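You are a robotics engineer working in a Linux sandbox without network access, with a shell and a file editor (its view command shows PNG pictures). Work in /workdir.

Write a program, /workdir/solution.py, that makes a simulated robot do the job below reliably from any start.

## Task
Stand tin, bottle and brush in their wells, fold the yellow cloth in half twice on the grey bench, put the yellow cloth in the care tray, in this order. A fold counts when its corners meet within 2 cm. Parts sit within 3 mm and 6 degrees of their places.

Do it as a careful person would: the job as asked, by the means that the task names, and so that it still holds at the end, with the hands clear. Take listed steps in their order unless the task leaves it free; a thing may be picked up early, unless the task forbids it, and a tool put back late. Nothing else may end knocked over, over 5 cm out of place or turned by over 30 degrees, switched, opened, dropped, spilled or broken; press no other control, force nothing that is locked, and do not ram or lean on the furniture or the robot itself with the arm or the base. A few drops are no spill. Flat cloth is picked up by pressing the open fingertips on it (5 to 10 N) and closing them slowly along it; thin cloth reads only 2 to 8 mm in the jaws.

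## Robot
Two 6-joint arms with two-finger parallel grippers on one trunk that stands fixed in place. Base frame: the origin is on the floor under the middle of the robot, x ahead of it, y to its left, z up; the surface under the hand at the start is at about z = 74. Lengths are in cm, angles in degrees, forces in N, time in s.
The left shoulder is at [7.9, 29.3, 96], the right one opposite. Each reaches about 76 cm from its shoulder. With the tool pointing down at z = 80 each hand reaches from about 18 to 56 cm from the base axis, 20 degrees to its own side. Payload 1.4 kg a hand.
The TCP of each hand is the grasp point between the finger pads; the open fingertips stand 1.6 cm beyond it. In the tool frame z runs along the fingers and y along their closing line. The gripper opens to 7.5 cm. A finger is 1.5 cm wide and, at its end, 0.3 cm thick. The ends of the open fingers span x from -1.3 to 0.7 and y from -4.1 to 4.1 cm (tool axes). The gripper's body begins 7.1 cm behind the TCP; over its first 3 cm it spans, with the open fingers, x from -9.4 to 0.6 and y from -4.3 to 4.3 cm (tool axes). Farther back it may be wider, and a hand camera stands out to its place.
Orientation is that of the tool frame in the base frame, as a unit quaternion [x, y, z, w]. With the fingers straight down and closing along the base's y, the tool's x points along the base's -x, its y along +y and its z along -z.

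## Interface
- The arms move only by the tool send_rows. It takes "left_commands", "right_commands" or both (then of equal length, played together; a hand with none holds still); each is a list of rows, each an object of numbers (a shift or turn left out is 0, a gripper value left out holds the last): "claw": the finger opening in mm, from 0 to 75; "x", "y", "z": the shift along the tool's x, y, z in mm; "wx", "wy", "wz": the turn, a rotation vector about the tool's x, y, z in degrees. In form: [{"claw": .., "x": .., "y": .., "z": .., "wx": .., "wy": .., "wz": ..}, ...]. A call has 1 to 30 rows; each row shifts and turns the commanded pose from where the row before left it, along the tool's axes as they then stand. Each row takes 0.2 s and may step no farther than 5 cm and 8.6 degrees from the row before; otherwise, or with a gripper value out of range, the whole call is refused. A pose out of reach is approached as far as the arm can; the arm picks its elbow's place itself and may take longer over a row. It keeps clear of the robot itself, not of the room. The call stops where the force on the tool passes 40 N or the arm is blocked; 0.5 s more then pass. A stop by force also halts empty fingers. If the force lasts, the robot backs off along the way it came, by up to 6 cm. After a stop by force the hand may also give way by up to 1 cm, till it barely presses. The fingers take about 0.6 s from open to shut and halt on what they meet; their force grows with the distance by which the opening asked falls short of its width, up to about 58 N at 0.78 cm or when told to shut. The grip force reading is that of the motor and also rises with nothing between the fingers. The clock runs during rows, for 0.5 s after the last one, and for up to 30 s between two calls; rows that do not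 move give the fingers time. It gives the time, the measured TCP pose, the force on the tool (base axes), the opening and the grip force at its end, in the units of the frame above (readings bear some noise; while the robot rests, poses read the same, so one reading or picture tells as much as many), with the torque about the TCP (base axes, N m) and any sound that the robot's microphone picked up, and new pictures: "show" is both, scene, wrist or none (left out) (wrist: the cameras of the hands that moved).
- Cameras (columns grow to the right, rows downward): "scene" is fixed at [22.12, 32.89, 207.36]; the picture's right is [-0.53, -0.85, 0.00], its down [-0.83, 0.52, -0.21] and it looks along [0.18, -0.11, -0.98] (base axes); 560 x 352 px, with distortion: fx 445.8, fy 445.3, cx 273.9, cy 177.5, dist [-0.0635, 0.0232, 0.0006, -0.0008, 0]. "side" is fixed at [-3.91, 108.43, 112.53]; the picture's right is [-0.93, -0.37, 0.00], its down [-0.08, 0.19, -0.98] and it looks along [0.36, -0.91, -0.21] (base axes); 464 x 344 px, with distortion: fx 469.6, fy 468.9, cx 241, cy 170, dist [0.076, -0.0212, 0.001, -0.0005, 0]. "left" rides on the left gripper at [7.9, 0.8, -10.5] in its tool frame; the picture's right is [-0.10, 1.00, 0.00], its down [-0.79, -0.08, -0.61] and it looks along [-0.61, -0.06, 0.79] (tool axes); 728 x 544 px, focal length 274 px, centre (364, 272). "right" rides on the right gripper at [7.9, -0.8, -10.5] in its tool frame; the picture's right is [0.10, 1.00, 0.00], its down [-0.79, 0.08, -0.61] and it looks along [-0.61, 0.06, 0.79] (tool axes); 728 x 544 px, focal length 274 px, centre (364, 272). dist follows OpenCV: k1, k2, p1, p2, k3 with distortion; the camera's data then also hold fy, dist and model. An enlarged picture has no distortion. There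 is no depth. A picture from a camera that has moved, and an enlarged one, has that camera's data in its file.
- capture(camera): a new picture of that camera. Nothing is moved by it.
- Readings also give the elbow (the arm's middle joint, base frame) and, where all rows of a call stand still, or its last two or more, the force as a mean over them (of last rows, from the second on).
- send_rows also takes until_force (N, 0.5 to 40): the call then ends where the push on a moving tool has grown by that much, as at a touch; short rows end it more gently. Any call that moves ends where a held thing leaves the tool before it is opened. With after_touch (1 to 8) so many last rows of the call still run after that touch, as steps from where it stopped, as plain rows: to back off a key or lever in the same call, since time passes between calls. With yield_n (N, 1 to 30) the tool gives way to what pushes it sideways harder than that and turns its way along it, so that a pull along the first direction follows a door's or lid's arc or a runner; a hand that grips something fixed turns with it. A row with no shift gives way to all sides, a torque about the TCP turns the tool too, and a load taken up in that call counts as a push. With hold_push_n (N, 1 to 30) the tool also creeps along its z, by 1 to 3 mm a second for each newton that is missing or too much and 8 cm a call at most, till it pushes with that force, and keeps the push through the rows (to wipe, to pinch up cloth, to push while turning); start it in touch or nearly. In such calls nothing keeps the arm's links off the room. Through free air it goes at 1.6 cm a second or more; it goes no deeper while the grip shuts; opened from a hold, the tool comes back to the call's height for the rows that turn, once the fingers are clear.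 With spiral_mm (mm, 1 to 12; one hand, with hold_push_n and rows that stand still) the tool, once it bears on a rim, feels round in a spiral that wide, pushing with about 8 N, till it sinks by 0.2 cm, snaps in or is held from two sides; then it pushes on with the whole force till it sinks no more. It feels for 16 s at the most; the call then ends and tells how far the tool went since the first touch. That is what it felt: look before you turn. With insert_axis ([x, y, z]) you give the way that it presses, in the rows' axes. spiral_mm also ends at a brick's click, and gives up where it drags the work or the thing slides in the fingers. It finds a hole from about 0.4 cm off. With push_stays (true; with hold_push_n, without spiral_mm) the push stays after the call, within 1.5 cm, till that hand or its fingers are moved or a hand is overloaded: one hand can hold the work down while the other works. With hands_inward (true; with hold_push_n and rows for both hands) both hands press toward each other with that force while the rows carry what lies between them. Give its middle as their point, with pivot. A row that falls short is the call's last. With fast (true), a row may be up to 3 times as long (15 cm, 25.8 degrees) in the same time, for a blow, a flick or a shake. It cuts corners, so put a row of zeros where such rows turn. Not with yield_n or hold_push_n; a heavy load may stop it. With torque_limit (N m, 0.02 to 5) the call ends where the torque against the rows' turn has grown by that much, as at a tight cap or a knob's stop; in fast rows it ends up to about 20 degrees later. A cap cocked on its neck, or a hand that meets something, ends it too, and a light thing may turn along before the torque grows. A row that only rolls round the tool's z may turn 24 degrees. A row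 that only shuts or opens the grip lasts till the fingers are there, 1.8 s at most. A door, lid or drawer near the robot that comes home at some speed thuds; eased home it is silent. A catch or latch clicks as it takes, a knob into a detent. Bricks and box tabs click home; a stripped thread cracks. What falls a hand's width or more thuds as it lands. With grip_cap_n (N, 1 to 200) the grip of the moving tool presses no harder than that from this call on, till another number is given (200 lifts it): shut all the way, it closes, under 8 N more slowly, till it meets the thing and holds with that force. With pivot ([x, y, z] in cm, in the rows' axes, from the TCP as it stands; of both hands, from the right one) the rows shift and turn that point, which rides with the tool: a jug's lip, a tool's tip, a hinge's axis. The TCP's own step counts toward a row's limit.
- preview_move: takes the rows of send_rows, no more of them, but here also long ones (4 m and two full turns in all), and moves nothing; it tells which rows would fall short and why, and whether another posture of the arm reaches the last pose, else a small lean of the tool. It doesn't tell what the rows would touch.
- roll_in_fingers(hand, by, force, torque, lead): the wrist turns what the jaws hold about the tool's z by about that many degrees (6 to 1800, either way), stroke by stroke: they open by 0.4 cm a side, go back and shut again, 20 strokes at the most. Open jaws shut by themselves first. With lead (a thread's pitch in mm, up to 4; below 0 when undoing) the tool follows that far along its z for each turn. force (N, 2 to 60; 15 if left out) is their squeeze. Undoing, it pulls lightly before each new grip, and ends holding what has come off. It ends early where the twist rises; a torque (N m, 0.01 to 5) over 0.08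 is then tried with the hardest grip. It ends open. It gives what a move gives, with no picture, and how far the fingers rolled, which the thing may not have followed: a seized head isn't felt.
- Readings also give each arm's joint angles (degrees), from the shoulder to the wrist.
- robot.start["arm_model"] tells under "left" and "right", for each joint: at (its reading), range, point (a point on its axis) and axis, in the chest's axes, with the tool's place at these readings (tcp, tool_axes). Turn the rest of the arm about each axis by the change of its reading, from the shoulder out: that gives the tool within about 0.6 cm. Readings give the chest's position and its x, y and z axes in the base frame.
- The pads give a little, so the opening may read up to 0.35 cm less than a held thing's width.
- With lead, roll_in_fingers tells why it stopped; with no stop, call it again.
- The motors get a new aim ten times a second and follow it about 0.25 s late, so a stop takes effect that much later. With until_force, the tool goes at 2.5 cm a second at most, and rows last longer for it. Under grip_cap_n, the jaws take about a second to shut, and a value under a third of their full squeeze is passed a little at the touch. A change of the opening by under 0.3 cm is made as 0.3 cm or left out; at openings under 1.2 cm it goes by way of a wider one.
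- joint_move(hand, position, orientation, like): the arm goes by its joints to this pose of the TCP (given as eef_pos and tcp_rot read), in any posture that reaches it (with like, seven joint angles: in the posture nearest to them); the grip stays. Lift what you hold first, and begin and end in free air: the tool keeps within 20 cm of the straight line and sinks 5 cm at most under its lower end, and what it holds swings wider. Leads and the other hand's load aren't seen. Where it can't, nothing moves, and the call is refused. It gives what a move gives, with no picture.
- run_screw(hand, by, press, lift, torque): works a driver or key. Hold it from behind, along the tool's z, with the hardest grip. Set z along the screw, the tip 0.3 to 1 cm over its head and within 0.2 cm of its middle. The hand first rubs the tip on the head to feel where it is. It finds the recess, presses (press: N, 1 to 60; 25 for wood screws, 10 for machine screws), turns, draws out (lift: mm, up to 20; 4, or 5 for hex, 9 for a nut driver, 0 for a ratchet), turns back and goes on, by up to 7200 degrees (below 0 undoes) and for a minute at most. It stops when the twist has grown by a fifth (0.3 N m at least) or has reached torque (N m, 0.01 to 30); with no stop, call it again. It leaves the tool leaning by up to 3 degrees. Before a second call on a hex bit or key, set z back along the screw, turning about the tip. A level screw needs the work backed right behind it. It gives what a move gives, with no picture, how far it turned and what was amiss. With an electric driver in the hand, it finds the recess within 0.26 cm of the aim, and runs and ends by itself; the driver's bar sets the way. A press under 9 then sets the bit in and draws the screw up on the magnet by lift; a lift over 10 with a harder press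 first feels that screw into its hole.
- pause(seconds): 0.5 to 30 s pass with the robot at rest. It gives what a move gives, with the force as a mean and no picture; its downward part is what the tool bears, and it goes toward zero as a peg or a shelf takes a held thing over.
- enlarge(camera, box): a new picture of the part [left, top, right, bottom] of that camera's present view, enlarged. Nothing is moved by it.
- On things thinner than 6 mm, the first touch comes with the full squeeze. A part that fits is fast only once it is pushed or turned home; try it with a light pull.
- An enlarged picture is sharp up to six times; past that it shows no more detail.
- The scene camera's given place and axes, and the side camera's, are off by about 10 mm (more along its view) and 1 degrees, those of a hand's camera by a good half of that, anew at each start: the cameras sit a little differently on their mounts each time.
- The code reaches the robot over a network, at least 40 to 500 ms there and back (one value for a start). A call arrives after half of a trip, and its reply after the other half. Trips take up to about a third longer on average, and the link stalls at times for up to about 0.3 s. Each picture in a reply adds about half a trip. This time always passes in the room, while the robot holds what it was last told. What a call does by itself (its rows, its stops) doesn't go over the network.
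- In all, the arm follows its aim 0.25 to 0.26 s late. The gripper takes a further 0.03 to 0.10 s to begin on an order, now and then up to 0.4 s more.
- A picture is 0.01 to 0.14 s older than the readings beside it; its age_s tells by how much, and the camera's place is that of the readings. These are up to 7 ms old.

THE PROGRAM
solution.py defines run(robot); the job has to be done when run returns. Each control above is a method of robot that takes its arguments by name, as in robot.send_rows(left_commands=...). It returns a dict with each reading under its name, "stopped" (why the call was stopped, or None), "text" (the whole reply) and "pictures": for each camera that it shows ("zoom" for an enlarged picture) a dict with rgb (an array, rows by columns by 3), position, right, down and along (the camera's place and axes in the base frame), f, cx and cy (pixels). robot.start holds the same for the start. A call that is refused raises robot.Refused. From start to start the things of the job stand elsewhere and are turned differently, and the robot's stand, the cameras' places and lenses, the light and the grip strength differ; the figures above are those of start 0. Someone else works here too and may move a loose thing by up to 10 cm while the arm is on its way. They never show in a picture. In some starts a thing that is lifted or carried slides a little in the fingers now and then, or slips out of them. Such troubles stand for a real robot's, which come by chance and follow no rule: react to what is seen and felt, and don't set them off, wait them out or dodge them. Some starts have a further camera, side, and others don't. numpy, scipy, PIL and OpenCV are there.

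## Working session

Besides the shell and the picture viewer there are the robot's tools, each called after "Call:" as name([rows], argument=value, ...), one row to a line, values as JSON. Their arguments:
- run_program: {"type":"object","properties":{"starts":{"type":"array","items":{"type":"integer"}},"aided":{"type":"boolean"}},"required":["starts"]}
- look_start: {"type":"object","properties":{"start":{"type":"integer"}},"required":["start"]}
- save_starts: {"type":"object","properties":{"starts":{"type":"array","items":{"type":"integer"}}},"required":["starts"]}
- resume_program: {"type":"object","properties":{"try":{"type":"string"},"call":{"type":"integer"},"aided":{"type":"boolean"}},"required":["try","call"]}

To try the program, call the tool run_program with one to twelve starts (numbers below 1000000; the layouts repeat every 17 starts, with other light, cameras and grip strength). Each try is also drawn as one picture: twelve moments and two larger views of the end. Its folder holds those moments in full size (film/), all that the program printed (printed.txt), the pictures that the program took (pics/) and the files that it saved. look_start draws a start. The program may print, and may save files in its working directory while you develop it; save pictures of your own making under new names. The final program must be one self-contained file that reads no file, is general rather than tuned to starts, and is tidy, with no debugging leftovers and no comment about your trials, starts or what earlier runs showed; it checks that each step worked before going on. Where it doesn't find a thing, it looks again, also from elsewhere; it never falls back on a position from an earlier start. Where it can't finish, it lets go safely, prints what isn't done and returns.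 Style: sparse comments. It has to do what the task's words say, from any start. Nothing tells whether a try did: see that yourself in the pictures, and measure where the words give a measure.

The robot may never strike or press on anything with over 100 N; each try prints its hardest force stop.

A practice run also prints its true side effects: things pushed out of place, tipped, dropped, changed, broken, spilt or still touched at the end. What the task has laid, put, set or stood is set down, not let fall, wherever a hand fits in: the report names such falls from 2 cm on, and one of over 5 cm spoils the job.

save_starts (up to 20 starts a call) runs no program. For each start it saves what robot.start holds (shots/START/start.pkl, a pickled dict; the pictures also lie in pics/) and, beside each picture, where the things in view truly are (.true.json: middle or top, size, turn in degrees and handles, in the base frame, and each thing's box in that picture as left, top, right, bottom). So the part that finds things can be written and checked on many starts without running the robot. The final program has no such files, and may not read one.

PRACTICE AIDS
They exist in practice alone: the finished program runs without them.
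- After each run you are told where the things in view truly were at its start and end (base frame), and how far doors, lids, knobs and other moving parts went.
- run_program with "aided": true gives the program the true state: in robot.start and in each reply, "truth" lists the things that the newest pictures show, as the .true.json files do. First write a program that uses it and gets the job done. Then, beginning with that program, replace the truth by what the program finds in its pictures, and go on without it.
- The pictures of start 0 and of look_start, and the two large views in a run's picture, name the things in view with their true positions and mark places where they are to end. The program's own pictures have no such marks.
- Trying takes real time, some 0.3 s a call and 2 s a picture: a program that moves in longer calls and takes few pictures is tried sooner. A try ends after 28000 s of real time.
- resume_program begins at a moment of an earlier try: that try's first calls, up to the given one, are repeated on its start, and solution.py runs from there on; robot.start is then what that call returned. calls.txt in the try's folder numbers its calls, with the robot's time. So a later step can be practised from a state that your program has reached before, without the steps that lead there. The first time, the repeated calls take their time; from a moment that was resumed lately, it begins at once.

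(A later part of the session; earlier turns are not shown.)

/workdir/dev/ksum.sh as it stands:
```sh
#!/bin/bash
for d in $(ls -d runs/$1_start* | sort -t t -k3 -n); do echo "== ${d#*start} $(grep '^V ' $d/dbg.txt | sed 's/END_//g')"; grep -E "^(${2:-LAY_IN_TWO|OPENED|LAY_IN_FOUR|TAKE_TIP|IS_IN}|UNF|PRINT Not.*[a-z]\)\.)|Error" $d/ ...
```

```bash
cd /workdir; for r in 045 046 047 048 049; do echo "#### $r"; dev/ksum.sh $r "LAY_IN_TWO|LAY_IN_FOUR|IS_IN" | cut -c1-130; done
```

```text
#### 045
== 51 
TWO -0.0 -0.6 0.2 1.3 0.5 0.5
FOUR hT -0.7 -1.5 -0.1 hB -1.1 0.1 -0.1 fT 0.5 -0.4 -0.1 max 1.7 dir -89
TRAY np.True_ hT -0.3 -1.6 -0.2 hB -0.4 -0.2 0.1 fT 0.3 -0.5 -0.2 max 1.6 at -7.2 12.8 0.8
== 52 
TWO 0.5 -0.2 0.2 0.8 0.5 0.4
FOUR hT 1.2 -1.7 0.0 hB 0.4 -0.7 0.0 fT 0.8 1.6 0.0 max 3.3 dir -96
TRAY np.True_ hT 2.1 -1.8 0.0 hB 1.2 -1.3 0.0 fT 0.6 1.7 0.0 max 3.8 at -4.5 14.3 0.7
== 53 
TWO 0.2 -0.4 0.2 0.9 0.6 0.6
FOUR hT 1.0 -2.1 0.0 hB 0.5 -0.6 0.0 fT 0.3 1.6 0.0 max 3.8 dir -88
TRAY np.True_ hT 1.8 -2.9 0.0 hB 1.2 -1.4 0.0 fT 0.4 1.6 0.0 max 4.7 at -6.0 14.0 0.7
== 54 
TWO 1.1 -0.6 0.2 1.0 0.2 0.2
FOUR hT 0.5 -1.5 0.0 hB -0.1 -0.6 0.1 fT 0.2 -0.7 -0.1 max 1.6 dir -91
TRAY np.True_ hT 2.1 -3.4 -0.2 hB 1.3 -1.1 0.1 fT 0.2 -0.9 -0.3 max 4.0 at -5.9 15.1 0.9
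== 57 
TWO -0.6 -0.8 0.3 1.3 0.1 0.6
FOUR hT 0.8 -2.9 -0.1 hB 0.2 -1.1 0.0 fT 0.4 -0.9 -0.1 max 3.0 dir -92
TRAY np.True_ hT 1.6 -2.5 -0.2 hB 0.8 -1.0 0.2 fT 0.4 -0.8 0.0 max 3.0 at -7.7 14.3 0.3
== 60 
TWO -0.4 -0.5 0.3 1.1 0.4 0.6
FOUR hT 1.0 -1.3 0.0 hB 0.8 0.2 0.2 fT 0.3 1.6 0.0 max 3.0 dir -92
TRAY np.True_ hT 1.6 -1.1 0.0 hB 1.2 -0.1 0.2 fT -0.1 1.5 0.0 max 3.1 at -7.4 13.8 0.8
== 61 
TWO -1.1 -0.8 0.1 0.6 0.6 0.6
FOUR hT 0.3 -2.2 0.0 hB -0.2 -0.4 0.2 fT 0.2 -0.5 -0.1 max 2.2 dir -92
TRAY np.True_ hT 2.5 -3.8 -0.3 hB 1.5 -1.4 -0.1 fT 0.3 -0.6 -0.3 max 4.6 at -7.4 14.0 0.8
== 63 
TWO -0.9 -1.0 0.1 1.4 0.0 0.2
FOUR hT -0.2 -1.6 -0.2 hB -0.7 0.2 0.0 fT 0.1 -0.4 0.0 max 1.9 dir -93
TRAY np.True_ hT -0.2 -2.2 -0.2 hB -0.5 0.1 0.1 fT -0.3 -0.4 -0.2 max 2.3 at -5.2 13.8 0.8
== 64 
TWO 0.9 -0.3 0.2 0.3 0.7 0.8
FOUR hT 0.5 -3.0 -0.1 hB 0.0 -1.2 -0.1 fT 0.4 -0.7 -0.1 max 3.0 dir -91
TRAY np.True_ hT 1.9 -3.8 -0.2 hB 1.0 -1.6 -0.2 fT 0.5 -0.8 -0.2 max 4.3 at -6.2 13.8 0.8
== 65 
TWO -0.1 -0.6 0.3 1.1 0.3 0.7
FOUR hT 0.3 -2.0 -0.2 hB -0.0 -0.3 0.1 fT 0.4 -0.6 -0.1 max 2.0 dir -89
TRAY np.True_ hT 3.2 -4.7 -0.2 hB 2.0 -2.4 -0.2 fT 0.4 -0.5 -0.1 max 5.7 at -7.0 13.6 0.8
== 66 
TWO 0.4 -0.6 0.2 0.8 0.5 0.6
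FOUR hT -0.4 -2.4 -0.2 hB -0.5 -0.6 -0.1 fT 0.5 -0.6 -0.2 max 2.4 dir -88
TRAY np.True_ hT 0.7 -2.8 -0.1 hB 0.5 -1.2 0.0 fT 0.1 -0.6 -0.2 max 2.9 at -5.8 14.2 0.8
== 67 
TWO 0.5 -0.4 0.2 1.3 0.5 0.7
FOUR hT 0.7 -1.5 -0.2 hB 0.2 0.2 0.1 fT 0.2 -0.0 -0.2 max 1.8 dir -89
TRAY np.True_ hT 1.3 -1.8 -0.2 hB 1.1 -0.5 0.1 fT 0.1 -0.0 -0.2 max 2.2 at -5.9 14.2 0.8
#### 046
== 0 V EXTRA=0 LOW=1.0 HEM={'left': 4.0, 'right': 3.6} INSET=4.5 THICK=0.5 PIN=False
TWO 1.2 -0.6 0.4 3.6 0.2 0.2
FOUR hT 0.0 0.0 0.3 hB -0.8 0.4 0.0 fT 0.3 2.1 0.0 max 2.1 dir -87
TRAY hT 4.0 -2.5 0.1 hB 0.1 1.0 0.3 fT -0.0 2.0 0.0 max 6.0 at -5.3 13.7 0.8
== 1 V EXTRA=1.5 LOW=1.0 HEM={'left': 4.0, 'right': 3.6} INSET=4.5 THICK=0.15 PIN=False
TWO 2.2 0.1 0.1 2.9 0.6 0.2
FOUR hT 1.1 1.2 1.2 hB 0.5 0.3 0.5 fT 1.2 1.4 0.0 max 2.0 dir -83
TRAY False hT 1.4 0.3 0.5 hB 0.5 0.3 0.2 fT 1.2 1.4 0.0 max 1.8 at -4.2 13.2 0.9
PRINT Not done put the cloth in the tray the cloth does not lie within the tray.
== 2 V EXTRA=3 LOW=1.0 HEM={'left': 4.0, 'right': 3.6} INSET=4.5 THICK=0.4 PIN=True
TWO 1.2 -0.5 0.4 3.7 -0.1 0.2
FOUR hT 0.3 0.4 0.4 hB -0.4 0.9 0.2 fT 0.3 1.9 0.0 max 1.9 dir -89
PRINT Not done put the cloth in the tray the cloth was not seen lying as it should.
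== 3 V EXTRA=1.5 LOW=1.8 HEM={'left': 4.2, 'right': 3.8} INSET=4.5 THICK=0.5 PIN=False
TWO 1.8 0.2 0.4 0.9 0.4 1.1
FOUR hT -0.1 1.4 0.5 hB 0.4 0.7 0.2 fT 1.8 1.4 -0.2 max 2.3 dir -91
TRAY hT 2.3 -1.1 0.6 hB 1.5 0.6 0.1 fT 1.6 1.3 -0.2 max 2.6 at -6.4 13.8 1.0
== 4 V EXTRA=0 LOW=1.0 HEM={'left': 4.0, 'right': 3.6} INSET=6 THICK=0.15 PIN=False
TWO 2.6 -0.1 0.1 2.7 0.2 0.3
FOUR hT 0.7 -0.6 0.3 hB -0.2 -0.6 0.1 fT 0.1 2.3 0.0 max 3.0 dir -91
TRAY hT 1.3 -1.6 0.0 hB -0.1 -0.9 0.0 fT 0.4 2.0 0.0 max 3.7 at -3.8 15.5 0.7
== 5 V EXTRA=1.5 LOW=1.0 HEM={'left': 4.0, 'right': 3.6} INSET=6 THICK=0.4 PIN=True
TWO 1.7 -0.0 0.3 2.5 0.6 0.3
FOUR hT 0.7 -0.0 0.2 hB 0.2 0.5 0.2 fT 0.4 2.3 0.0 max 2.3 dir -87
TRAY hT 2.1 -1.0 -0.1 hB 0.8 -0.2 0.0 fT -0.4 2.5 0.0 max 4.3 at -8.2 12.8 0.8
== 6 V EXTRA=3 LOW=1.0 HEM={'left': 4.0, 'right': 3.6} INSET=6 THICK=0.5 PIN=False
TWO 1.7 -0.2 0.5 3.2 0.2 0.5
FOUR hT 0.4 -0.0 2.7 hB -0.1 1.7 0.1 fT 0.3 2.6 0.0 max 3.8 dir -86
TRAY hT 1.0 -0.4 0.3 hB -0.1 -0.8 0.2 fT 0.0 2.5 0.0 max 3.3 at -7.3 13.2 0.8
== 7 V EXTRA=1.5 LOW=1.8 HEM={'left': 4.2, 'right': 3.8} INSET=6 THICK=0.15 PIN=False
TWO 1.4 -0.3 0.2 2.1 0.5 0.6
FOUR hT -0.2 -0.0 0.6 hB -0.1 -0.2 0.1 fT 1.0 1.5 0.0 max 2.0 dir -90
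TRAY hT 0.4 -0.8 0.2 hB 0.0 -0.7 0.0 fT 0.6 1.6 0.0 max 2.4 at -5.7 13.8 0.8
== 8 V EXTRA=0 LOW=1.0 HEM={'left': 4.0, 'right': 3.6} INSET=7 THICK=0.4 PIN=True
TWO 2.0 -0.1 0.2 2.3 0.2 0.4
FOUR hT 0.6 -0.0 0.4 hB 0.1 -0.6 0.1 fT 0.6 1.8 0.0 max 2.4 dir -95
TRAY hT 0.8 -0.7 0.3 hB 0.2 -0.2 0.1 fT -0.0 1.5 0.0 max 2.4 at -5.0 12.4 0.8
== 9 V EXTRA=1.5 LOW=1.0 HEM={'left': 4.0, 'right': 3.6} INSET=7 THICK=0.5 PIN=False
TWO 1.6 -0.1 0.3 2.3 0.7 0.4
FOUR hT -0.2 0.1 0.2 hB -0.2 -0.5 0.1 fT 1.0 1.6 0.0 max 2.4 dir -93
TRAY hT 0.5 -0.1 0.3 hB 0.4 -0.7 0.1 fT 0.4 1.7 0.0 max 2.4 at -5.7 14.3 0.8
== 10 V EXTRA=3 LOW=1.0 HEM={'left': 4.0, 'right': 3.6} INSET=7 THICK=0.15 PIN=False
TWO 1.4 -0.3 0.4 3.4 0.1 0.2
FOUR hT 0.5 -0.3 0.3 hB -0.1 0.0 0.2 fT 0.2 2.3 0.0 max 2.6 dir -84
TRAY hT 1.4 0.1 0.3 hB 1.0 -0.6 0.0 fT -0.2 2.2 0.0 max 3.0 at -8.5 12.4 0.8
== 11 V EXTRA=1.5 LOW=1.8 HEM={'left': 4.2, 'right': 3.8} INSET=7 THICK=0.4 PIN=True
TWO 1.1 -0.8 0.5 1.9 0.7 1.7
FOUR hT 0.7 -0.8 0.4 hB -0.1 -0.6 0.1 fT 0.4 1.4 0.0 max 2.3 dir -91
TRAY hT 0.9 -0.8 0.3 hB 0.1 -0.6 0.0 fT 0.3 1.4 0.0 max 2.3 at -5.8 15.6 0.2
#### 047
== 0 V LOW=1.8 HEM={'left': 5.0, 'right': 2.0} INSET=4.5 THICK=0.2 TOW_HEIGHT=5 PIN=False
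TWO 1.1 -0.5 0.2 1.5 0.6 0.6
FOUR hT 1.0 -0.7 0.0 hB 0.3 0.5 0.2 fT 0.6 1.7 0.0 max 2.4 dir -88
TRAY hT 2.0 -1.3 0.0 hB 1.0 -0.3 0.1 fT 0.5 1.6 0.0 max 3.3 at -7.0 12.7 0.7
== 1 V LOW=3.0 HEM={'left': 5.0, 'right': 2.8} INSET=4.5 THICK=0.2 TOW_HEIGHT=9 PIN=False
TWO -0.0 -0.3 0.2 0.5 0.7 0.3
FOUR hT 1.6 -1.5 1.0 hB 2.8 -1.1 1.1 fT 1.9 0.2 0.0 max 3.2 dir -95
TRAY hT 3.5 -2.7 0.0 hB 2.3 -1.7 0.8 fT 2.1 0.1 0.0 max 4.4 at -5.6 13.4 0.9
== 2 V LOW=3.0 HEM={'left': 4.2, 'right': 3.4} INSET=4.5 THICK=0.2 TOW_HEIGHT=16 PIN=True
TWO -0.9 -0.4 0.0 1.4 0.2 0.5
FOUR hT 0.2 -0.6 -0.1 hB -0.0 0.9 0.0 fT 0.6 -0.2 -0.2 max 1.6 dir -85
TRAY hT 0.1 0.2 0.2 hB 0.1 1.3 0.0 fT 0.1 0.6 -0.2 max 1.3 at -7.3 13.6 1.0
== 3 V LOW=4.0 HEM={'left': 5.5, 'right': 3.8} INSET=4.5 THICK=0.2 TOW_HEIGHT=5 PIN=True
TWO -1.2 -0.7 0.0 0.7 -0.0 0.2
FOUR hT -0.2 -0.2 0.1 hB 0.1 1.3 0.0 fT 0.2 -0.3 -0.2 max 1.6 dir -89
TRAY hT 0.9 -1.5 -0.3 hB 0.3 1.0 0.1 fT 0.2 -0.2 -0.1 max 2.6 at -7.6 12.6 0.9
== 4 V LOW=1.8 HEM={'left': 5.0, 'right': 2.0} INSET=6 THICK=0.2 TOW_HEIGHT=9 PIN=True
TWO 0.5 -0.3 0.2 1.0 0.5 0.3
FOUR hT 0.8 -1.4 0.0 hB 0.1 -0.2 0.1 fT 0.1 1.6 0.0 max 3.1 dir -90
TRAY hT 2.4 -2.6 0.0 hB 0.6 -0.4 0.1 fT 0.1 1.6 0.1 max 4.8 at -3.7 15.0 0.8
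== 5 V LOW=3.0 HEM={'left': 5.0, 'right': 2.8} INSET=6 THICK=0.2 TOW_HEIGHT=16 PIN=True
TWO -0.5 -0.5 0.1 0.5 0.6 0.2
FOUR hT 0.7 -1.2 0.2 hB 0.4 -0.5 0.0 fT 0.3 1.8 0.0 max 3.0 dir -86
TRAY hT 1.1 -1.5 -0.1 hB 0.4 -0.3 0.4 fT 1.1 1.4 -0.1 max 2.9 at -5.8 13.8 0.8
== 6 V LOW=3.0 HEM={'left': 4.2, 'right': 3.4} INSET=6 THICK=0.2 TOW_HEIGHT=5 PIN=False
TWO -1.1 -0.5 0.0 0.1 0.5 0.2
FOUR hT -1.5 2.8 0.7 hB -2.2 2.8 -0.2 fT 0.7 -0.7 -0.2 max 4.5 dir -93
TRAY hT -1.2 0.6 0.3 hB -1.6 1.4 -0.1 fT 0.4 -0.4 -0.1 max 2.7 at -7.2 12.1 0.8
== 7 V LOW=4.0 HEM={'left': 5.5, 'right': 3.8} INSET=6 THICK=0.2 TOW_HEIGHT=9 PIN=False
TWO -1.4 -1.0 0.0 0.9 -0.3 0.1
FOUR hT 0.4 -0.1 1.1 hB 0.4 0.9 0.2 fT 1.8 0.7 0.0 max 2.0 dir -95
TRAY hT 0.6 -0.4 0.3 hB 0.7 0.7 0.5 fT 1.7 0.5 0.0 max 1.8 at -5.7 13.8 0.9
== 8 V LOW=1.8 HEM={'left': 5.0, 'right': 2.0} INSET=6 THICK=0.2 TOW_HEIGHT=16 PIN=False
TWO 2.6 -0.1 0.1 0.7 0.7 0.3
FOUR hT 0.7 0.7 0.2 hB 4.4 5.1 0.1 fT 1.2 -0.8 0.0 max 6.7 dir -94
TRAY hT -0.3 0.2 0.1 hB 3.8 6.0 0.1 fT 0.5 0.5 -0.1 max 7.1 at -4.7 12.3 0.8
== 9 V LOW=3.0 HEM={'left': 5.0, 'right': 2.8} INSET=6 THICK=0.2 TOW_HEIGHT=5 PIN=False
TWO -1.2 -0.5 0.0 0.4 0.7 0.2
FOUR hT -0.6 0.4 0.1 hB -0.6 2.2 -0.2 fT 0.2 0.1 -0.2 max 2.3 dir -89
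TRAY hT 0.2 -0.2 0.0 hB -0.9 2.0 0.1 fT 0.0 -0.1 -0.2 max 2.5 at -7.6 12.2 0.9
== 10 V LOW=3.0 HEM={'left': 4.2, 'right': 3.4} INSET=6 THICK=0.2 TOW_HEIGHT=9 PIN=True
TWO -1.2 -0.6 0.1 0.6 0.1 0.2
FOUR hT -1.3 0.1 0.1 hB -1.9 1.9 -0.1 fT 0.2 -0.0 -0.1 max 2.9 dir -84
TRAY hT 1.1 -0.9 -0.2 hB -1.6 1.3 0.1 fT 0.3 -0.0 -0.2 max 3.5 at -6.7 14.0 0.8
== 11 V LOW=4.0 HEM={'left': 5.5, 'right': 3.8} INSET=6 THICK=0.2 TOW_HEIGHT=16 PIN=True
TWO -1.1 -0.9 -0.1 0.5 0.6 0.2
FOUR hT 0.3 -0.3 -0.2 hB -0.0 1.0 0.1 fT 0.2 -0.0 -0.2 max 1.4 dir -87
TRAY hT 1.7 -2.5 -0.2 hB -0.2 0.7 0.1 fT -0.6 1.3 -0.2 max 4.5 at -5.6 13.3 0.8
#### 048
== 0 V ASIDE=0.1 INSET=4.5 TOW_HEIGHT=5 BPAT=0
TWO -1.0 -0.5 0.0 0.8 0.3 0.5
FOUR hT 4.2 -2.8 0.6 hB 3.2 -1.2 -0.1 fT 5.7 10.5 -0.1 max 13.4 dir -96
PRINT Not done fold the cloth a second time put the cloth in the tray the cloth was not seen lying as it should.
== 1 V ASIDE=0.7 INSET=4.5 TOW_HEIGHT=16 BPAT=0
TWO 0.7 0.8 0.3 -0.2 1.2 0.3
FOUR hT -0.7 -1.2 0.0 hB 1.9 -1.2 0.0 fT 3.2 -1.0 0.0 max 3.9 dir -97
TRAY hT 1.0 -1.6 -0.1 hB 2.8 -1.7 0.0 fT 3.5 -1.5 -0.1 max 3.8 at -5.4 14.5 0.8
TRAY hT 1.0 -1.4 0.0 hB 2.7 -1.8 0.1 fT 3.4 -1.6 0.0 max 3.8 at -4.2 15.0 0.7
== 2 V ASIDE=1.2 INSET=4.5 TOW_HEIGHT=5 BPAT=0
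TWO 0.4 1.0 0.0 -0.9 1.6 0.0
FOUR hT 9.4 -11.3 1.7 hB 16.4 4.8 1.7 fT 9.3 -11.2 0.7 max 17.5 dir -90
PRINT Not done fold the cloth a second time put the cloth in the tray the cloth was not seen lying as it should.
== 3 V ASIDE=0.1 INSET=5.0 TOW_HEIGHT=16 BPAT=0
TWO -0.6 -0.2 0.1 0.4 0.4 0.3
FOUR hT 1.2 -1.7 0.4 hB 0.8 -0.2 0.2 fT 0.4 1.6 0.0 max 3.4 dir -87
TRAY hT 4.0 -3.7 -0.2 hB 1.0 -1.1 0.1 fT 0.4 0.9 -0.2 max 5.8 at -7.1 13.2 0.8
TRAY hT 3.4 -4.4 -0.7 hB 0.7 -1.6 -0.4 fT 0.3 0.3 -0.6 max 5.6 at -6.0 13.6 1.0
== 4 V ASIDE=0.7 INSET=5.0 TOW_HEIGHT=5 BPAT=0
TWO 0.3 0.7 0.1 -0.1 1.3 0.3
FOUR hT 7.7 -7.1 0.0 hB 16.1 9.1 1.4 fT 7.5 -5.8 0.0 max 18.5 dir -90
PRINT Not done fold the cloth a second time put the cloth in the tray the cloth was not seen lying as it should.
== 5 V ASIDE=1.2 INSET=5.0 TOW_HEIGHT=16 BPAT=0
TWO 0.5 1.1 0.1 -0.3 1.7 0.6
PRINT Not done fold the cloth a second time put the cloth in the tray the strips free end would not lie flat.
== 6 V ASIDE=0.1 INSET=4.5 TOW_HEIGHT=5 BPAT=1.5
TWO -1.5 -0.6 0.0 0.2 0.2 0.2
FOUR hT -1.4 0.8 -0.2 hB -0.9 2.8 -0.2 fT 0.6 -0.5 -0.2 max 3.6 dir -86
TRAY hT 0.3 -0.3 0.0 hB -0.6 2.0 0.1 fT -0.1 -0.3 -0.2 max 2.5 at -8.0 12.5 0.9
TRAY hT 0.6 -0.7 -0.1 hB -0.7 2.1 0.1 fT -0.1 -0.2 -0.1 max 3.1 at -8.2 11.9 0.9
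== 7 V ASIDE=0.7 INSET=4.5 TOW_HEIGHT=16 BPAT=1.5
TWO 0.2 0.6 0.0 -0.0 1.2 0.3
FOUR hT 1.7 -1.0 0.4 hB 0.6 0.8 0.2 fT 1.9 -0.8 0.1 max 2.1 dir -96
TRAY hT 0.4 -0.7 -0.3 hB 0.1 1.2 -0.1 fT 1.6 -0.5 -0.2 max 2.3 at -4.6 15.0 0.8
TRAY hT 0.1 -0.8 -0.4 hB -0.1 1.0 -0.3 fT 1.4 -0.7 -0.3 max 2.3 at -4.1 14.7 0.9
== 8 V ASIDE=1.2 INSET=4.5 TOW_HEIGHT=5 BPAT=1.5
TWO -0.1 1.0 0.1 -0.6 1.8 0.5
FOUR hT 8.4 -13.3 1.0 hB 16.2 3.8 1.3 fT 8.6 -13.0 0.9 max 18.8 dir -87
PRINT Not done fold the cloth a second time put the cloth in the tray the cloth was not seen lying as it should.
== 9 V ASIDE=0.1 INSET=5.0 TOW_HEIGHT=16 BPAT=1.5
TWO -1.3 -0.4 0.0 -0.2 0.6 0.1
FOUR hT -0.9 0.6 -0.1 hB -0.9 2.3 -0.1 fT 0.4 -0.3 -0.1 max 2.9 dir -88
TRAY hT 0.5 -1.5 -0.2 hB -1.2 2.6 0.1 fT 1.1 -1.9 -0.2 max 5.0 at -3.9 15.4 0.8
TRAY hT 0.2 -1.6 -0.3 hB -1.4 2.5 0.0 fT 0.8 -2.1 -0.3 max 5.1 at -3.1 15.4 0.8
== 10 V ASIDE=0.7 INSET=5.0 TOW_HEIGHT=5 BPAT=1.5
TWO -0.5 0.3 0.0 -0.6 1.0 0.0
FOUR hT 0.5 -0.6 0.2 hB 0.8 0.5 0.2 fT 1.2 1.7 0.0 max 2.4 dir -89
TRAY hT 3.3 -3.0 0.0 hB 1.1 1.0 0.3 fT 1.1 1.8 0.0 max 5.3 at -5.6 13.3 0.8
TRAY hT 3.2 -3.2 0.0 hB 1.0 0.7 0.3 fT 1.0 1.4 0.0 max 5.1 at -5.3 13.2 0.8
== 11 V ASIDE=1.2 INSET=5.0 TOW_HEIGHT=16 BPAT=1.5
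TWO 0.3 1.1 0.1 -0.5 1.7 0.4
FOUR hT 4.7 -7.8 0.0 hB 15.6 -10.7 0.9 fT 7.9 -7.5 1.4 max 18.9 dir -90
PRINT Not done fold the cloth a second time put the cloth in the tray the cloth was not seen lying as it should.
#### 049
== 0 V TURN=90 CARRY=edge EDGE_INSET=5
PRINT Not done fold the cloth once fold the cloth a second time put the cloth in the tray the cloth was not found lying open.
== 1 V TURN=-90 CARRY=edge EDGE_INSET=5
PRINT Not done fold the cloth once fold the cloth a second time put the cloth in the tray the cloth could not be folded once.
== 2 V TURN=180 CARRY=edge EDGE_INSET=5
PRINT Not done fold the cloth once fold the cloth a second time put the cloth in the tray the cloth could not be folded once.
== 3 V TURN=90 CARRY=crease EDGE_INSET=5
TWO 0.9 -0.3 0.4 -0.0 -0.1 0.2
FOUR hT 0.9 -0.1 0.8 hB 0.5 0.7 0.4 fT 0.1 -0.6 0.0 max 1.4 dir -92
TRAY hT 2.1 0.3 0.5 hB 0.1 0.5 0.8 fT -0.1 -0.6 -0.1 max 2.5 at -7.9 13.2 1.2
== 4 V TURN=-90 CARRY=edge EDGE_INSET=7
PRINT Not done fold the cloth once fold the cloth a second time put the cloth in the tray the cloth could not be folded once.
== 5 V TURN=90 CARRY=edge EDGE_INSET=7
PRINT Not done fold the cloth once fold the cloth a second time put the cloth in the tray the cloth could not be folded once.
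== 6 V TURN=-90 CARRY=edge EDGE_INSET=7
PRINT Not done fold the cloth once fold the cloth a second time put the cloth in the tray the cloth could not be folded once.
== 7 V TURN=90 CARRY=crease EDGE_INSET=7
TWO 1.0 -0.5 0.7 0.6 -0.1 0.3
FOUR hT 1.0 -0.3 0.7 hB 0.8 0.1 0.8 fT 0.9 -1.1 0.1 max 1.4 dir -89
TRAY hT 1.0 -0.3 0.7 hB 0.5 0.1 0.8 fT 0.9 -1.3 0.1 max 1.6 at -7.0 13.3 1.2
== 8 V TURN=-90 CARRY=edge EDGE_INSET=5
PRINT Not done fold the cloth once fold the cloth a second time put the cloth in the tray the cloth could not be folded once.
== 9 V TURN=180 CARRY=edge EDGE_INSET=5
TWO 0.8 -29.5 0.3 -0.2 -29.7 0.0
FOUR hT -0.5 1.7 -0.2 hB 0.4 -1.7 1.0 fT -0.9 -0.6 -0.2 max 3.7 dir -93
TRAY hT 10.7 2.0 0.7 hB 0.2 0.1 0.2 fT -1.5 2.2 0.0 max 12.2 at 3.4 14.5 0.9
== 10 V TURN=90 CARRY=edge EDGE_INSET=5
PRINT Not done fold the cloth once fold the cloth a second time put the cloth in the tray the cloth was not found lying open.
== 11 V TURN=-90 CARRY=crease EDGE_INSET=5
PRINT Not done fold the cloth once fold the cloth a second time put the cloth in the tray the cloth could not be folded once.
```

```bash
cd /workdir; for r in 050 051 052 053 055 056; do echo "#### $r"; dev/ksum.sh $r "LAY_IN_FOUR|IS_IN" | cut -c1-130; done
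```

```text
#### 050
== 0 V PINCH=tip TOW_HEIGHT=4.5
UNFINISHED crash Traceback most recent call last
TypeError <lambda> takes 3 positional arguments but 4 were given
== 1 V PINCH=tip TOW_HEIGHT=8
UNFINISHED crash Traceback most recent call last
TypeError <lambda> takes 3 positional arguments but 4 were given
== 2 V PINCH=side TOW_HEIGHT=4.5
UNFINISHED crash Traceback most recent call last
TypeError <lambda> takes 3 positional arguments but 4 were given
== 3 V PINCH=tip TOW_HEIGHT=24
UNFINISHED crash Traceback most recent call last
TypeError <lambda> takes 3 positional arguments but 4 were given
== 5 V PINCH=side TOW_HEIGHT=8
UNFINISHED crash Traceback most recent call last
TypeError <lambda> takes 3 positional arguments but 4 were given
== 6 V PINCH=tip TOW_HEIGHT=4.5
UNFINISHED crash Traceback most recent call last
TypeError <lambda> takes 3 positional arguments but 4 were given
== 7 V PINCH=tip TOW_HEIGHT=24
UNFINISHED crash Traceback most recent call last
TypeError <lambda> takes 3 positional arguments but 4 were given
== 9 V PINCH=tip TOW_HEIGHT=8
UNFINISHED crash Traceback most recent call last
TypeError <lambda> takes 3 positional arguments but 4 were given
== 10 V PINCH=tip TOW_HEIGHT=4.5
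UNFINISHED crash Traceback most recent call last
TypeError <lambda> takes 3 positional arguments but 4 were given
== 12 V PINCH=tip TOW_HEIGHT=4.5
UNFINISHED crash Traceback most recent call last
TypeError <lambda> takes 3 positional arguments but 4 were given
== 14 V PINCH=side TOW_HEIGHT=4.5
UNFINISHED crash Traceback most recent call last
TypeError <lambda> takes 3 positional arguments but 4 were given
== 16 V PINCH=tip TOW_HEIGHT=4.5
UNFINISHED crash Traceback most recent call last
TypeError <lambda> takes 3 positional arguments but 4 were given
#### 051
== 0 V PINCH=tip TOW_HEIGHT=4.5
FOUR hT 3.0 -4.1 2.0 hB 3.5 -2.9 1.4 fT 2.5 -3.8 0.9 max 5.5 dir -98
TRAY hT 1.6 -3.8 0.6 hB 2.2 -2.9 0.5 fT 2.2 -4.1 0.5 max 4.7 at -7.2 12.7 1.1
== 1 V PINCH=tip TOW_HEIGHT=8
FOUR hT 0.7 0.3 0.3 hB 2.3 3.5 0.3 fT 2.5 -1.9 0.8 max 5.5 dir -100
TRAY hT 0.7 0.3 0.3 hB 1.4 3.4 0.3 fT 2.3 -1.3 0.7 max 4.8 at -4.5 13.6 1.0
== 2 V PINCH=side TOW_HEIGHT=4.5
FOUR hT 1.9 -0.7 0.5 hB 2.4 -1.9 0.7 fT 1.5 -2.1 0.4 max 3.2 dir -99
PRINT Not done put the cloth in the tray a place is out of the right arms reach.
== 3 V PINCH=tip TOW_HEIGHT=24
FOUR hT 2.5 -2.1 0.8 hB 3.1 -1.5 0.6 fT 1.5 -2.2 0.6 max 3.5 dir -99
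TRAY False hT -1.6 -2.4 0.2 hB -2.3 -0.2 -0.1 fT 1.7 -2.6 0.3 max 4.7 at -5.2 13.2 0.9
PRINT Not done put the cloth in the tray the cloth does not lie within the tray.
== 5 V PINCH=side TOW_HEIGHT=8
FOUR hT 0.6 -2.7 0.2 hB -0.1 -2.0 0.8 fT 0.2 -3.7 0.0 max 3.7 dir -91
PRINT Not done put the cloth in the tray the cloth is out of the right arms reach.
== 6 V PINCH=tip TOW_HEIGHT=4.5
FOUR hT 2.8 -1.9 0.8 hB 2.9 -1.2 0.3 fT 1.6 -2.3 0.3 max 3.5 dir -95
TRAY hT 3.2 -1.9 0.4 hB 3.3 -0.5 0.2 fT 2.5 -1.9 0.0 max 3.7 at -9.0 9.9 0.8
== 7 V PINCH=tip TOW_HEIGHT=24
FOUR hT 1.9 -1.8 0.9 hB 2.0 -2.0 0.1 fT 1.2 -1.6 0.3 max 2.8 dir -102
TRAY hT -0.5 0.3 0.0 hB 0.4 -0.1 0.0 fT 3.3 0.8 1.5 max 4.1 at -6.7 11.9 1.1
== 9 V PINCH=tip TOW_HEIGHT=8
FOUR hT -0.2 -0.5 0.6 hB 0.1 -0.2 0.1 fT 1.9 -2.1 0.0 max 2.8 dir -100
TRAY hT 0.3 -1.0 0.3 hB 0.2 -0.8 0.0 fT 1.6 -2.3 0.1 max 2.8 at -6.0 14.6 0.8
== 10 V PINCH=tip TOW_HEIGHT=4.5
FOUR hT 3.0 -3.8 0.6 hB 4.1 -3.7 0.5 fT 2.5 -4.5 0.5 max 5.5 dir -99
TRAY False hT 2.0 -4.1 0.4 hB 3.0 -3.7 0.3 fT 1.2 -4.9 0.5 max 5.1 at -4.4 14.2 1.0
PRINT Not done put the cloth in the tray the cloth does not lie within the tray.
== 12 V PINCH=tip TOW_HEIGHT=4.5
FOUR hT 3.0 -2.8 0.3 hB 3.8 -3.2 0.0 fT 2.0 -2.5 0.3 max 4.9 dir -110
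TRAY hT 2.4 -3.9 0.1 hB 2.9 -3.8 0.0 fT 1.1 -3.0 0.1 max 4.8 at -5.3 14.2 0.8
== 14 V PINCH=side TOW_HEIGHT=4.5
FOUR hT 1.0 -1.0 0.1 hB 0.4 0.2 0.2 fT 0.4 -1.2 -0.1 max 1.4 dir -95
PRINT Not done put the cloth in the tray the cloth is out of the right arms reach.
== 16 V PINCH=tip TOW_HEIGHT=4.5
FOUR hT 2.9 -3.9 0.2 hB 3.5 -3.8 0.2 fT 1.6 -3.0 0.3 max 5.2 dir -114
TRAY hT 3.2 -4.6 0.0 hB 3.5 -3.9 0.1 fT 1.3 -3.2 0.1 max 5.6 at -4.3 14.1 0.8
#### 052
== 0 V LEAD=0
FOUR hT 1.0 -0.7 1.0 hB 0.6 -0.2 0.1 fT 0.3 -0.6 -0.1 max 1.6 dir -89
UNFINISHED crash Traceback most recent call last
_pickle.PicklingError Cant pickle <class <run_path>.Sheet> import of module <run_path> failed
== 1 V LEAD=0
FOUR hT 1.9 -1.9 0.0 hB 1.6 -1.3 0.1 fT 1.1 -1.6 -0.1 max 2.7 dir -99
UNFINISHED crash Traceback most recent call last
_pickle.PicklingError Cant pickle <class <run_path>.Sheet> import of module <run_path> failed
== 2 
FOUR hT 2.7 -2.1 1.7 hB 2.2 -2.4 0.6 fT 1.6 -2.3 0.0 max 3.8 dir -104
UNFINISHED crash Traceback most recent call last
_pickle.PicklingError Cant pickle <class <run_path>.Sheet> import of module <run_path> failed
== 3 
FOUR hT 3.9 -5.6 0.1 hB 6.1 -5.3 0.1 fT 3.8 -5.6 0.0 max 8.1 dir -102
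UNFINISHED crash Traceback most recent call last
_pickle.PicklingError Cant pickle <class <run_path>.Sheet> import of module <run_path> failed
== 4 V LEAD=1.4
FOUR hT 1.8 -3.0 0.2 hB 2.4 -3.0 0.2 fT 1.6 -3.3 0.0 max 3.9 dir -119
UNFINISHED crash Traceback most recent call last
_pickle.PicklingError Cant pickle <class <run_path>.Sheet> import of module <run_path> failed
== 5 V PIN=1
FOUR hT 2.6 -1.2 0.7 hB 4.2 1.3 0.3 fT 1.6 -1.8 0.6 max 4.4 dir -103
UNFINISHED crash Traceback most recent call last
_pickle.PicklingError Cant pickle <class <run_path>.Sheet> import of module <run_path> failed
== 6 V LEAD=1.4
FOUR hT 0.6 -2.5 0.5 hB 0.5 -2.0 0.2 fT 0.3 -3.3 0.6 max 3.4 dir -92
UNFINISHED crash Traceback most recent call last
_pickle.PicklingError Cant pickle <class <run_path>.Sheet> import of module <run_path> failed
== 7 V PIN=1
FOUR hT 2.7 -1.7 0.7 hB 2.4 -0.5 0.8 fT 1.7 -2.1 0.7 max 3.3 dir -106
UNFINISHED crash Traceback most recent call last
_pickle.PicklingError Cant pickle <class <run_path>.Sheet> import of module <run_path> failed
== 9 V PIN=1
FOUR hT 1.6 -1.5 -0.2 hB 0.7 -0.6 0.1 fT 0.4 -1.1 -0.1 max 2.2 dir -98
UNFINISHED crash Traceback most recent call last
_pickle.PicklingError Cant pickle <class <run_path>.Sheet> import of module <run_path> failed
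== 12 V IRON=1
FOUR hT 2.1 -1.9 0.2 hB 2.6 -2.3 0.0 fT 1.7 -2.0 0.0 max 3.4 dir -102
UNFINISHED crash Traceback most recent call last
_pickle.PicklingError Cant pickle <class <run_path>.Sheet> import of module <run_path> failed
== 14 V IRON=1
FOUR hT 0.9 -1.3 -0.3 hB 0.2 0.2 0.1 fT -0.2 -0.6 -0.1 max 1.7 dir -100
UNFINISHED crash Traceback most recent call last
_pickle.PicklingError Cant pickle <class <run_path>.Sheet> import of module <run_path> failed
== 16 V IRON=1
FOUR hT 1.4 -7.4 0.9 hB 2.5 -6.8 0.7 fT -0.1 -7.3 0.9 max 7.6 dir -93
UNFINISHED crash Traceback most recent call last
_pickle.PicklingError Cant pickle <class <run_path>.Sheet> import of module <run_path> failed
#### 053
== 0 V INSET=6.5 ASIDE=-0.4
FOUR hT -0.1 2.5 0.8 hB 1.1 0.7 0.7 fT 2.1 -1.9 0.7 max 4.9 dir -91
TRAY hT -0.6 4.0 0.4 hB 0.7 1.7 0.4 fT 2.0 -1.3 1.3 max 6.0 at -7.4 12.3 1.2
== 1 V INSET=6.5 ASIDE=-0.4
FOUR hT 2.6 -3.3 0.4 hB 3.3 -2.9 0.2 fT 2.2 -4.3 0.0 max 4.8 dir -97
TRAY False hT 0.6 -4.3 -0.8 hB 1.0 -3.9 -1.7 fT -0.0 -4.9 0.1 max 4.9 at -2.6 17.2 2.5
PRINT Not done put the cloth in the tray the cloth does not lie within the tray.
== 2 V INSET=6.5 ASIDE=-0.9
FOUR hT 4.2 -3.9 0.2 hB 5.7 -3.0 0.5 fT 1.8 -6.1 0.4 max 6.5 dir -90
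TRAY hT 4.2 -5.5 0.1 hB 4.9 -4.0 0.2 fT 1.6 -6.5 -0.1 max 6.9 at -3.7 13.8 0.9
== 3 V INSET=7.5 ASIDE=-0.4
FOUR hT 1.0 1.9 0.7 hB 2.1 3.3 0.2 fT 3.4 -2.8 1.5 max 6.4 dir -105
TRAY False hT 1.1 0.7 2.0 hB 1.5 0.4 0.4 fT 3.3 -3.0 1.5 max 4.7 at -4.6 13.7 1.7
PRINT Not done put the cloth in the tray the cloth does not lie within the tray.
== 4 V INSET=7.5 ASIDE=-0.4
FOUR hT 3.0 -0.2 0.0 hB 2.2 1.1 0.1 fT 0.7 -1.4 -0.2 max 3.0 dir -96
TRAY hT 2.3 -2.3 -0.2 hB 1.3 -1.5 -0.1 fT 0.6 -1.4 -0.2 max 3.2 at -5.3 15.2 0.8
== 5 V INSET=8.5 ASIDE=-0.4
FOUR hT 5.6 4.1 0.2 hB 6.5 6.2 0.2 fT 1.6 -2.0 1.3 max 9.6 dir -100
TRAY hT 5.0 0.3 -1.6 hB 7.5 2.8 -1.6 fT -0.0 -2.8 0.2 max 9.5 at -0.4 14.2 1.8
== 6 V INSET=8.5 ASIDE=-0.4
FOUR hT 2.0 1.5 0.0 hB 0.5 0.7 0.4 fT -0.1 -0.7 0.0 max 3.0 dir -94
TRAY hT 2.9 -0.4 -0.1 hB 0.7 -0.3 0.1 fT 0.1 -0.4 0.1 max 2.9 at -9.7 10.6 1.8
== 7 V INSET=10 ASIDE=-0.4
FOUR hT 4.2 3.6 0.0 hB 5.5 6.1 0.3 fT 0.1 -1.0 0.1 max 8.9 dir -90
TRAY hT 3.0 3.9 -1.4 hB 3.9 6.7 -1.2 fT 0.3 -0.2 0.5 max 8.0 at -7.1 10.0 1.8
== 9 V INSET=4.5 ASIDE=-0.9
FOUR hT 1.1 -7.2 0.5 hB 1.1 -6.0 0.3 fT 0.3 -7.0 0.4 max 7.3 dir -89
TRAY hT 1.2 -7.6 -0.2 hB 0.6 -6.0 0.0 fT -0.7 -7.0 0.0 max 7.7 at -3.9 15.9 0.9
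== 12 V INSET=4.5 ASIDE=-0.9
FOUR hT 5.6 -3.9 0.0 hB 5.0 -3.9 0.2 fT 2.9 -3.4 0.7 max 6.8 dir -102
TRAY hT 3.8 -6.1 0.0 hB 3.5 -4.9 0.5 fT 1.3 -4.4 0.8 max 7.2 at -5.6 14.9 1.0
== 14 V INSET=4.5 ASIDE=-1.4
FOUR hT 3.4 -3.4 -0.1 hB 1.1 -1.7 -0.2 fT -0.0 -0.9 0.0 max 4.8 dir -96
TRAY hT 1.8 -4.2 -0.2 hB 0.6 -1.8 0.0 fT -0.6 -1.1 -0.1 max 4.6 at -3.2 15.7 0.8
== 16 V INSET=3.0 ASIDE=-0.9
FOUR hT 1.1 -2.0 0.3 hB 0.6 -0.9 0.1 fT -0.1 -0.8 -0.1 max 2.3 dir -100
TRAY hT 1.4 -1.9 -0.1 hB 0.1 -0.3 0.2 fT 0.1 -1.1 0.1 max 2.4 at -6.5 12.5 0.9
#### 055
== 0 V INSET=3.0 DEPTH=3.6 WIPE=0.9 THICK=0.5 PINCH=tip
FOUR hT -3.3 0.1 3.7 hB -4.2 -2.0 3.1 fT -0.0 0.2 0.0 max 5.7 moved 3.3 -6.6
TRAY hT 2.5 2.8 1.5 hB 0.8 0.4 1.4 fT 3.5 1.0 0.0 max 4.0 at -6.2 1.1 1.4
== 1 V INSET=4.5 DEPTH=3.6 WIPE=0.9 THICK=0.3 PINCH=tip
FOUR hT -0.4 1.6 1.4 hB -0.8 2.3 1.3 fT 0.1 0.2 0.1 max 2.8 moved 0.1 -0.1
TRAY hT -0.1 1.4 1.5 hB -1.1 1.5 1.3 fT 0.6 -0.2 0.1 max 2.7 at -5.5 -0.8 1.4
== 2 V INSET=3.0 DEPTH=4.2 WIPE=0.9 THICK=0.5 PINCH=side
FOUR hT -1.3 0.9 1.4 hB -3.7 0.2 0.7 fT 0.0 0.0 0.2 max 3.8 moved 0.0 -0.1
TRAY hT -1.1 -0.0 1.2 hB -3.4 -1.1 0.3 fT 0.6 -0.3 0.1 max 4.1 at -4.3 0.4 1.3
== 3 V INSET=4.5 DEPTH=4.2 WIPE=0.9 THICK=0.5 PINCH=tip
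FOUR hT -0.0 -1.0 1.4 hB -2.3 -0.5 4.1 fT 0.2 -2.8 0.6 max 4.9 moved -0.1 0.3
TRAY False hT 22.0 3.0 -0.4 hB 28.7 1.2 -0.1 fT 1.9 -4.3 -0.4 max 28.7 at -6.5 15.0 0.9
PRINT Not done put the cloth in the tray the cloth does not lie within the tray.
== 4 V INSET=3.0 DEPTH=3.6 WIPE=1.4 THICK=0.3 PINCH=tip
FOUR hT -0.5 1.9 2.2 hB -1.8 1.7 1.6 fT 0.1 0.4 0.1 max 2.9 moved -0.1 -0.0
TRAY hT 1.8 3.2 1.8 hB 0.9 3.3 1.3 fT 2.5 1.7 -0.3 max 4.1 at -4.5 1.2 1.7
== 5 V INSET=4.5 DEPTH=3.6 WIPE=1.4 THICK=0.5 PINCH=side
FOUR hT -0.8 1.3 1.3 hB -1.7 2.6 2.3 fT -0.2 -0.4 0.0 max 4.1 moved 0.0 0.0
TRAY hT -1.0 0.5 1.3 hB -1.9 1.5 1.9 fT -0.0 -1.2 -0.1 max 3.9 at -4.6 1.9 1.6
== 6 V INSET=3.0 DEPTH=4.2 WIPE=1.4 THICK=0.5 PINCH=tip
FOUR hT -2.1 1.7 2.1 hB -3.8 -0.2 1.5 fT -0.1 -0.2 0.0 max 4.1 moved 0.0 0.0
TRAY hT 6.4 -0.1 3.0 hB 5.0 -1.9 2.1 fT 9.0 -1.1 0.0 max 9.1 at -5.5 2.5 2.0
== 7 V INSET=4.5 DEPTH=4.2 WIPE=1.4 THICK=0.3 PINCH=tip
FOUR hT -1.8 1.2 1.9 hB -2.3 1.0 1.9 fT 0.0 0.0 0.2 max 3.1 moved -0.2 0.5
TRAY hT -0.4 1.0 1.3 hB -1.1 0.7 1.4 fT 1.3 -0.3 0.3 max 2.8 at -6.0 0.6 1.4
== 9 V INSET=3.0 DEPTH=3.6 WIPE=0.6 THICK=0.5 PINCH=side
FOUR hT -1.7 1.3 2.0 hB -2.5 0.6 1.0 fT -0.2 -0.6 0.0 max 3.1 moved 0.7 -3.3
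TRAY hT -0.9 1.1 1.7 hB -2.3 0.5 0.8 fT 0.1 -1.0 -0.1 max 3.0 at -5.0 1.9 1.4
== 12 V INSET=4.5 DEPTH=3.6 WIPE=0.6 THICK=0.5 PINCH=tip
FOUR hT -1.6 0.9 1.5 hB -2.9 0.7 1.7 fT 0.1 -0.1 0.1 max 3.5 moved 0.3 -2.7
TRAY hT -1.6 0.6 1.4 hB -3.0 0.2 1.5 fT 0.4 -0.2 0.1 max 3.7 at -7.1 0.1 1.4
== 14 V INSET=3.0 DEPTH=4.2 WIPE=0.6 THICK=0.3 PINCH=tip
FOUR hT -1.3 0.9 1.5 hB -2.7 -0.4 1.2 fT 0.1 -0.0 0.2 max 3.0 moved 0.6 -2.8
TRAY hT 2.8 1.3 1.6 hB 0.9 -0.1 1.3 fT 3.8 0.5 0.0 max 3.8 at -5.5 1.0 1.4
== 16 V INSET=4.5 DEPTH=4.2 WIPE=0.6 THICK=0.5 PINCH=side
FOUR hT -0.6 1.3 0.9 hB -3.3 1.2 1.1 fT 0.1 0.1 0.1 max 3.7 moved -0.0 -5.0
TRAY hT 12.3 -0.6 0.2 hB 11.6 -0.6 1.1 fT 3.6 -0.2 0.0 max 12.3 at -5.6 6.2 1.0
#### 056
== 0 V DIR=-1 INSET=3
FOUR hT 1.8 -1.2 0.7 hB 2.3 0.4 1.5 fT 1.3 2.8 0.0 max 4.2 moved 0.5 4.0
== 1 V DIR=-1 INSET=3
FOUR hT 0.7 -1.3 0.0 hB -1.3 -1.0 2.5 fT -0.3 0.2 0.1 max 3.2 moved 0.5 1.6
== 2 V DIR=-1 INSET=5
FOUR hT 1.3 -0.7 0.8 hB 0.2 -1.2 0.8 fT -0.6 -0.5 0.0 max 2.1 moved 0.1 0.3
== 3 V DIR=-1 INSET=4 ARC=taut
FOUR hT 2.6 -1.7 0.7 hB 3.1 0.4 0.0 fT -0.4 -0.0 0.2 max 3.5 moved 0.3 0.5
== 4 V INSET=7.5
FOUR hT 0.1 -0.6 1.6 hB -2.2 -1.1 1.4 fT -0.6 -0.7 -0.1 max 2.9 moved 0.0 -0.1
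== 5 V INSET=6.5 ARC=taut
FOUR hT 1.0 0.2 1.0 hB 0.1 0.1 1.5 fT -0.2 -0.5 0.0 max 1.7 moved 0.0 0.0
== 6 V ARC=high
FOUR hT 2.8 1.3 2.5 hB 0.1 0.6 1.9 fT 0.3 0.2 0.2 max 4.0 moved 1.0 -2.4
== 7 V ARC=high INSET=6
FOUR hT 0.4 -0.6 1.3 hB -0.7 -0.6 1.5 fT -0.2 -0.5 0.0 max 1.8 moved -0.1 0.4
== 9 V LEAN=35
FOUR hT 0.6 -0.1 1.8 hB -1.8 -0.7 1.1 fT -0.3 -0.7 0.1 max 2.6 moved 0.2 -1.3
== 12 V LEAN=35 ARC=taut
FOUR hT 0.8 0.7 1.8 hB -1.1 -0.2 1.1 fT -0.3 -0.4 0.1 max 2.3 moved -0.2 -0.9
== 14 V YAW=45
FOUR hT 0.8 -0.5 1.4 hB -1.0 0.0 1.6 fT 0.3 0.1 0.1 max 2.0 moved 0.1 -0.1
== 16 V YAW=30 ROLL=35 LEAN=15
FOUR hT 1.3 -1.1 1.0 hB 1.1 0.0 0.8 fT 0.3 0.0 0.1 max 2.0 moved -0.1 -0.0
```

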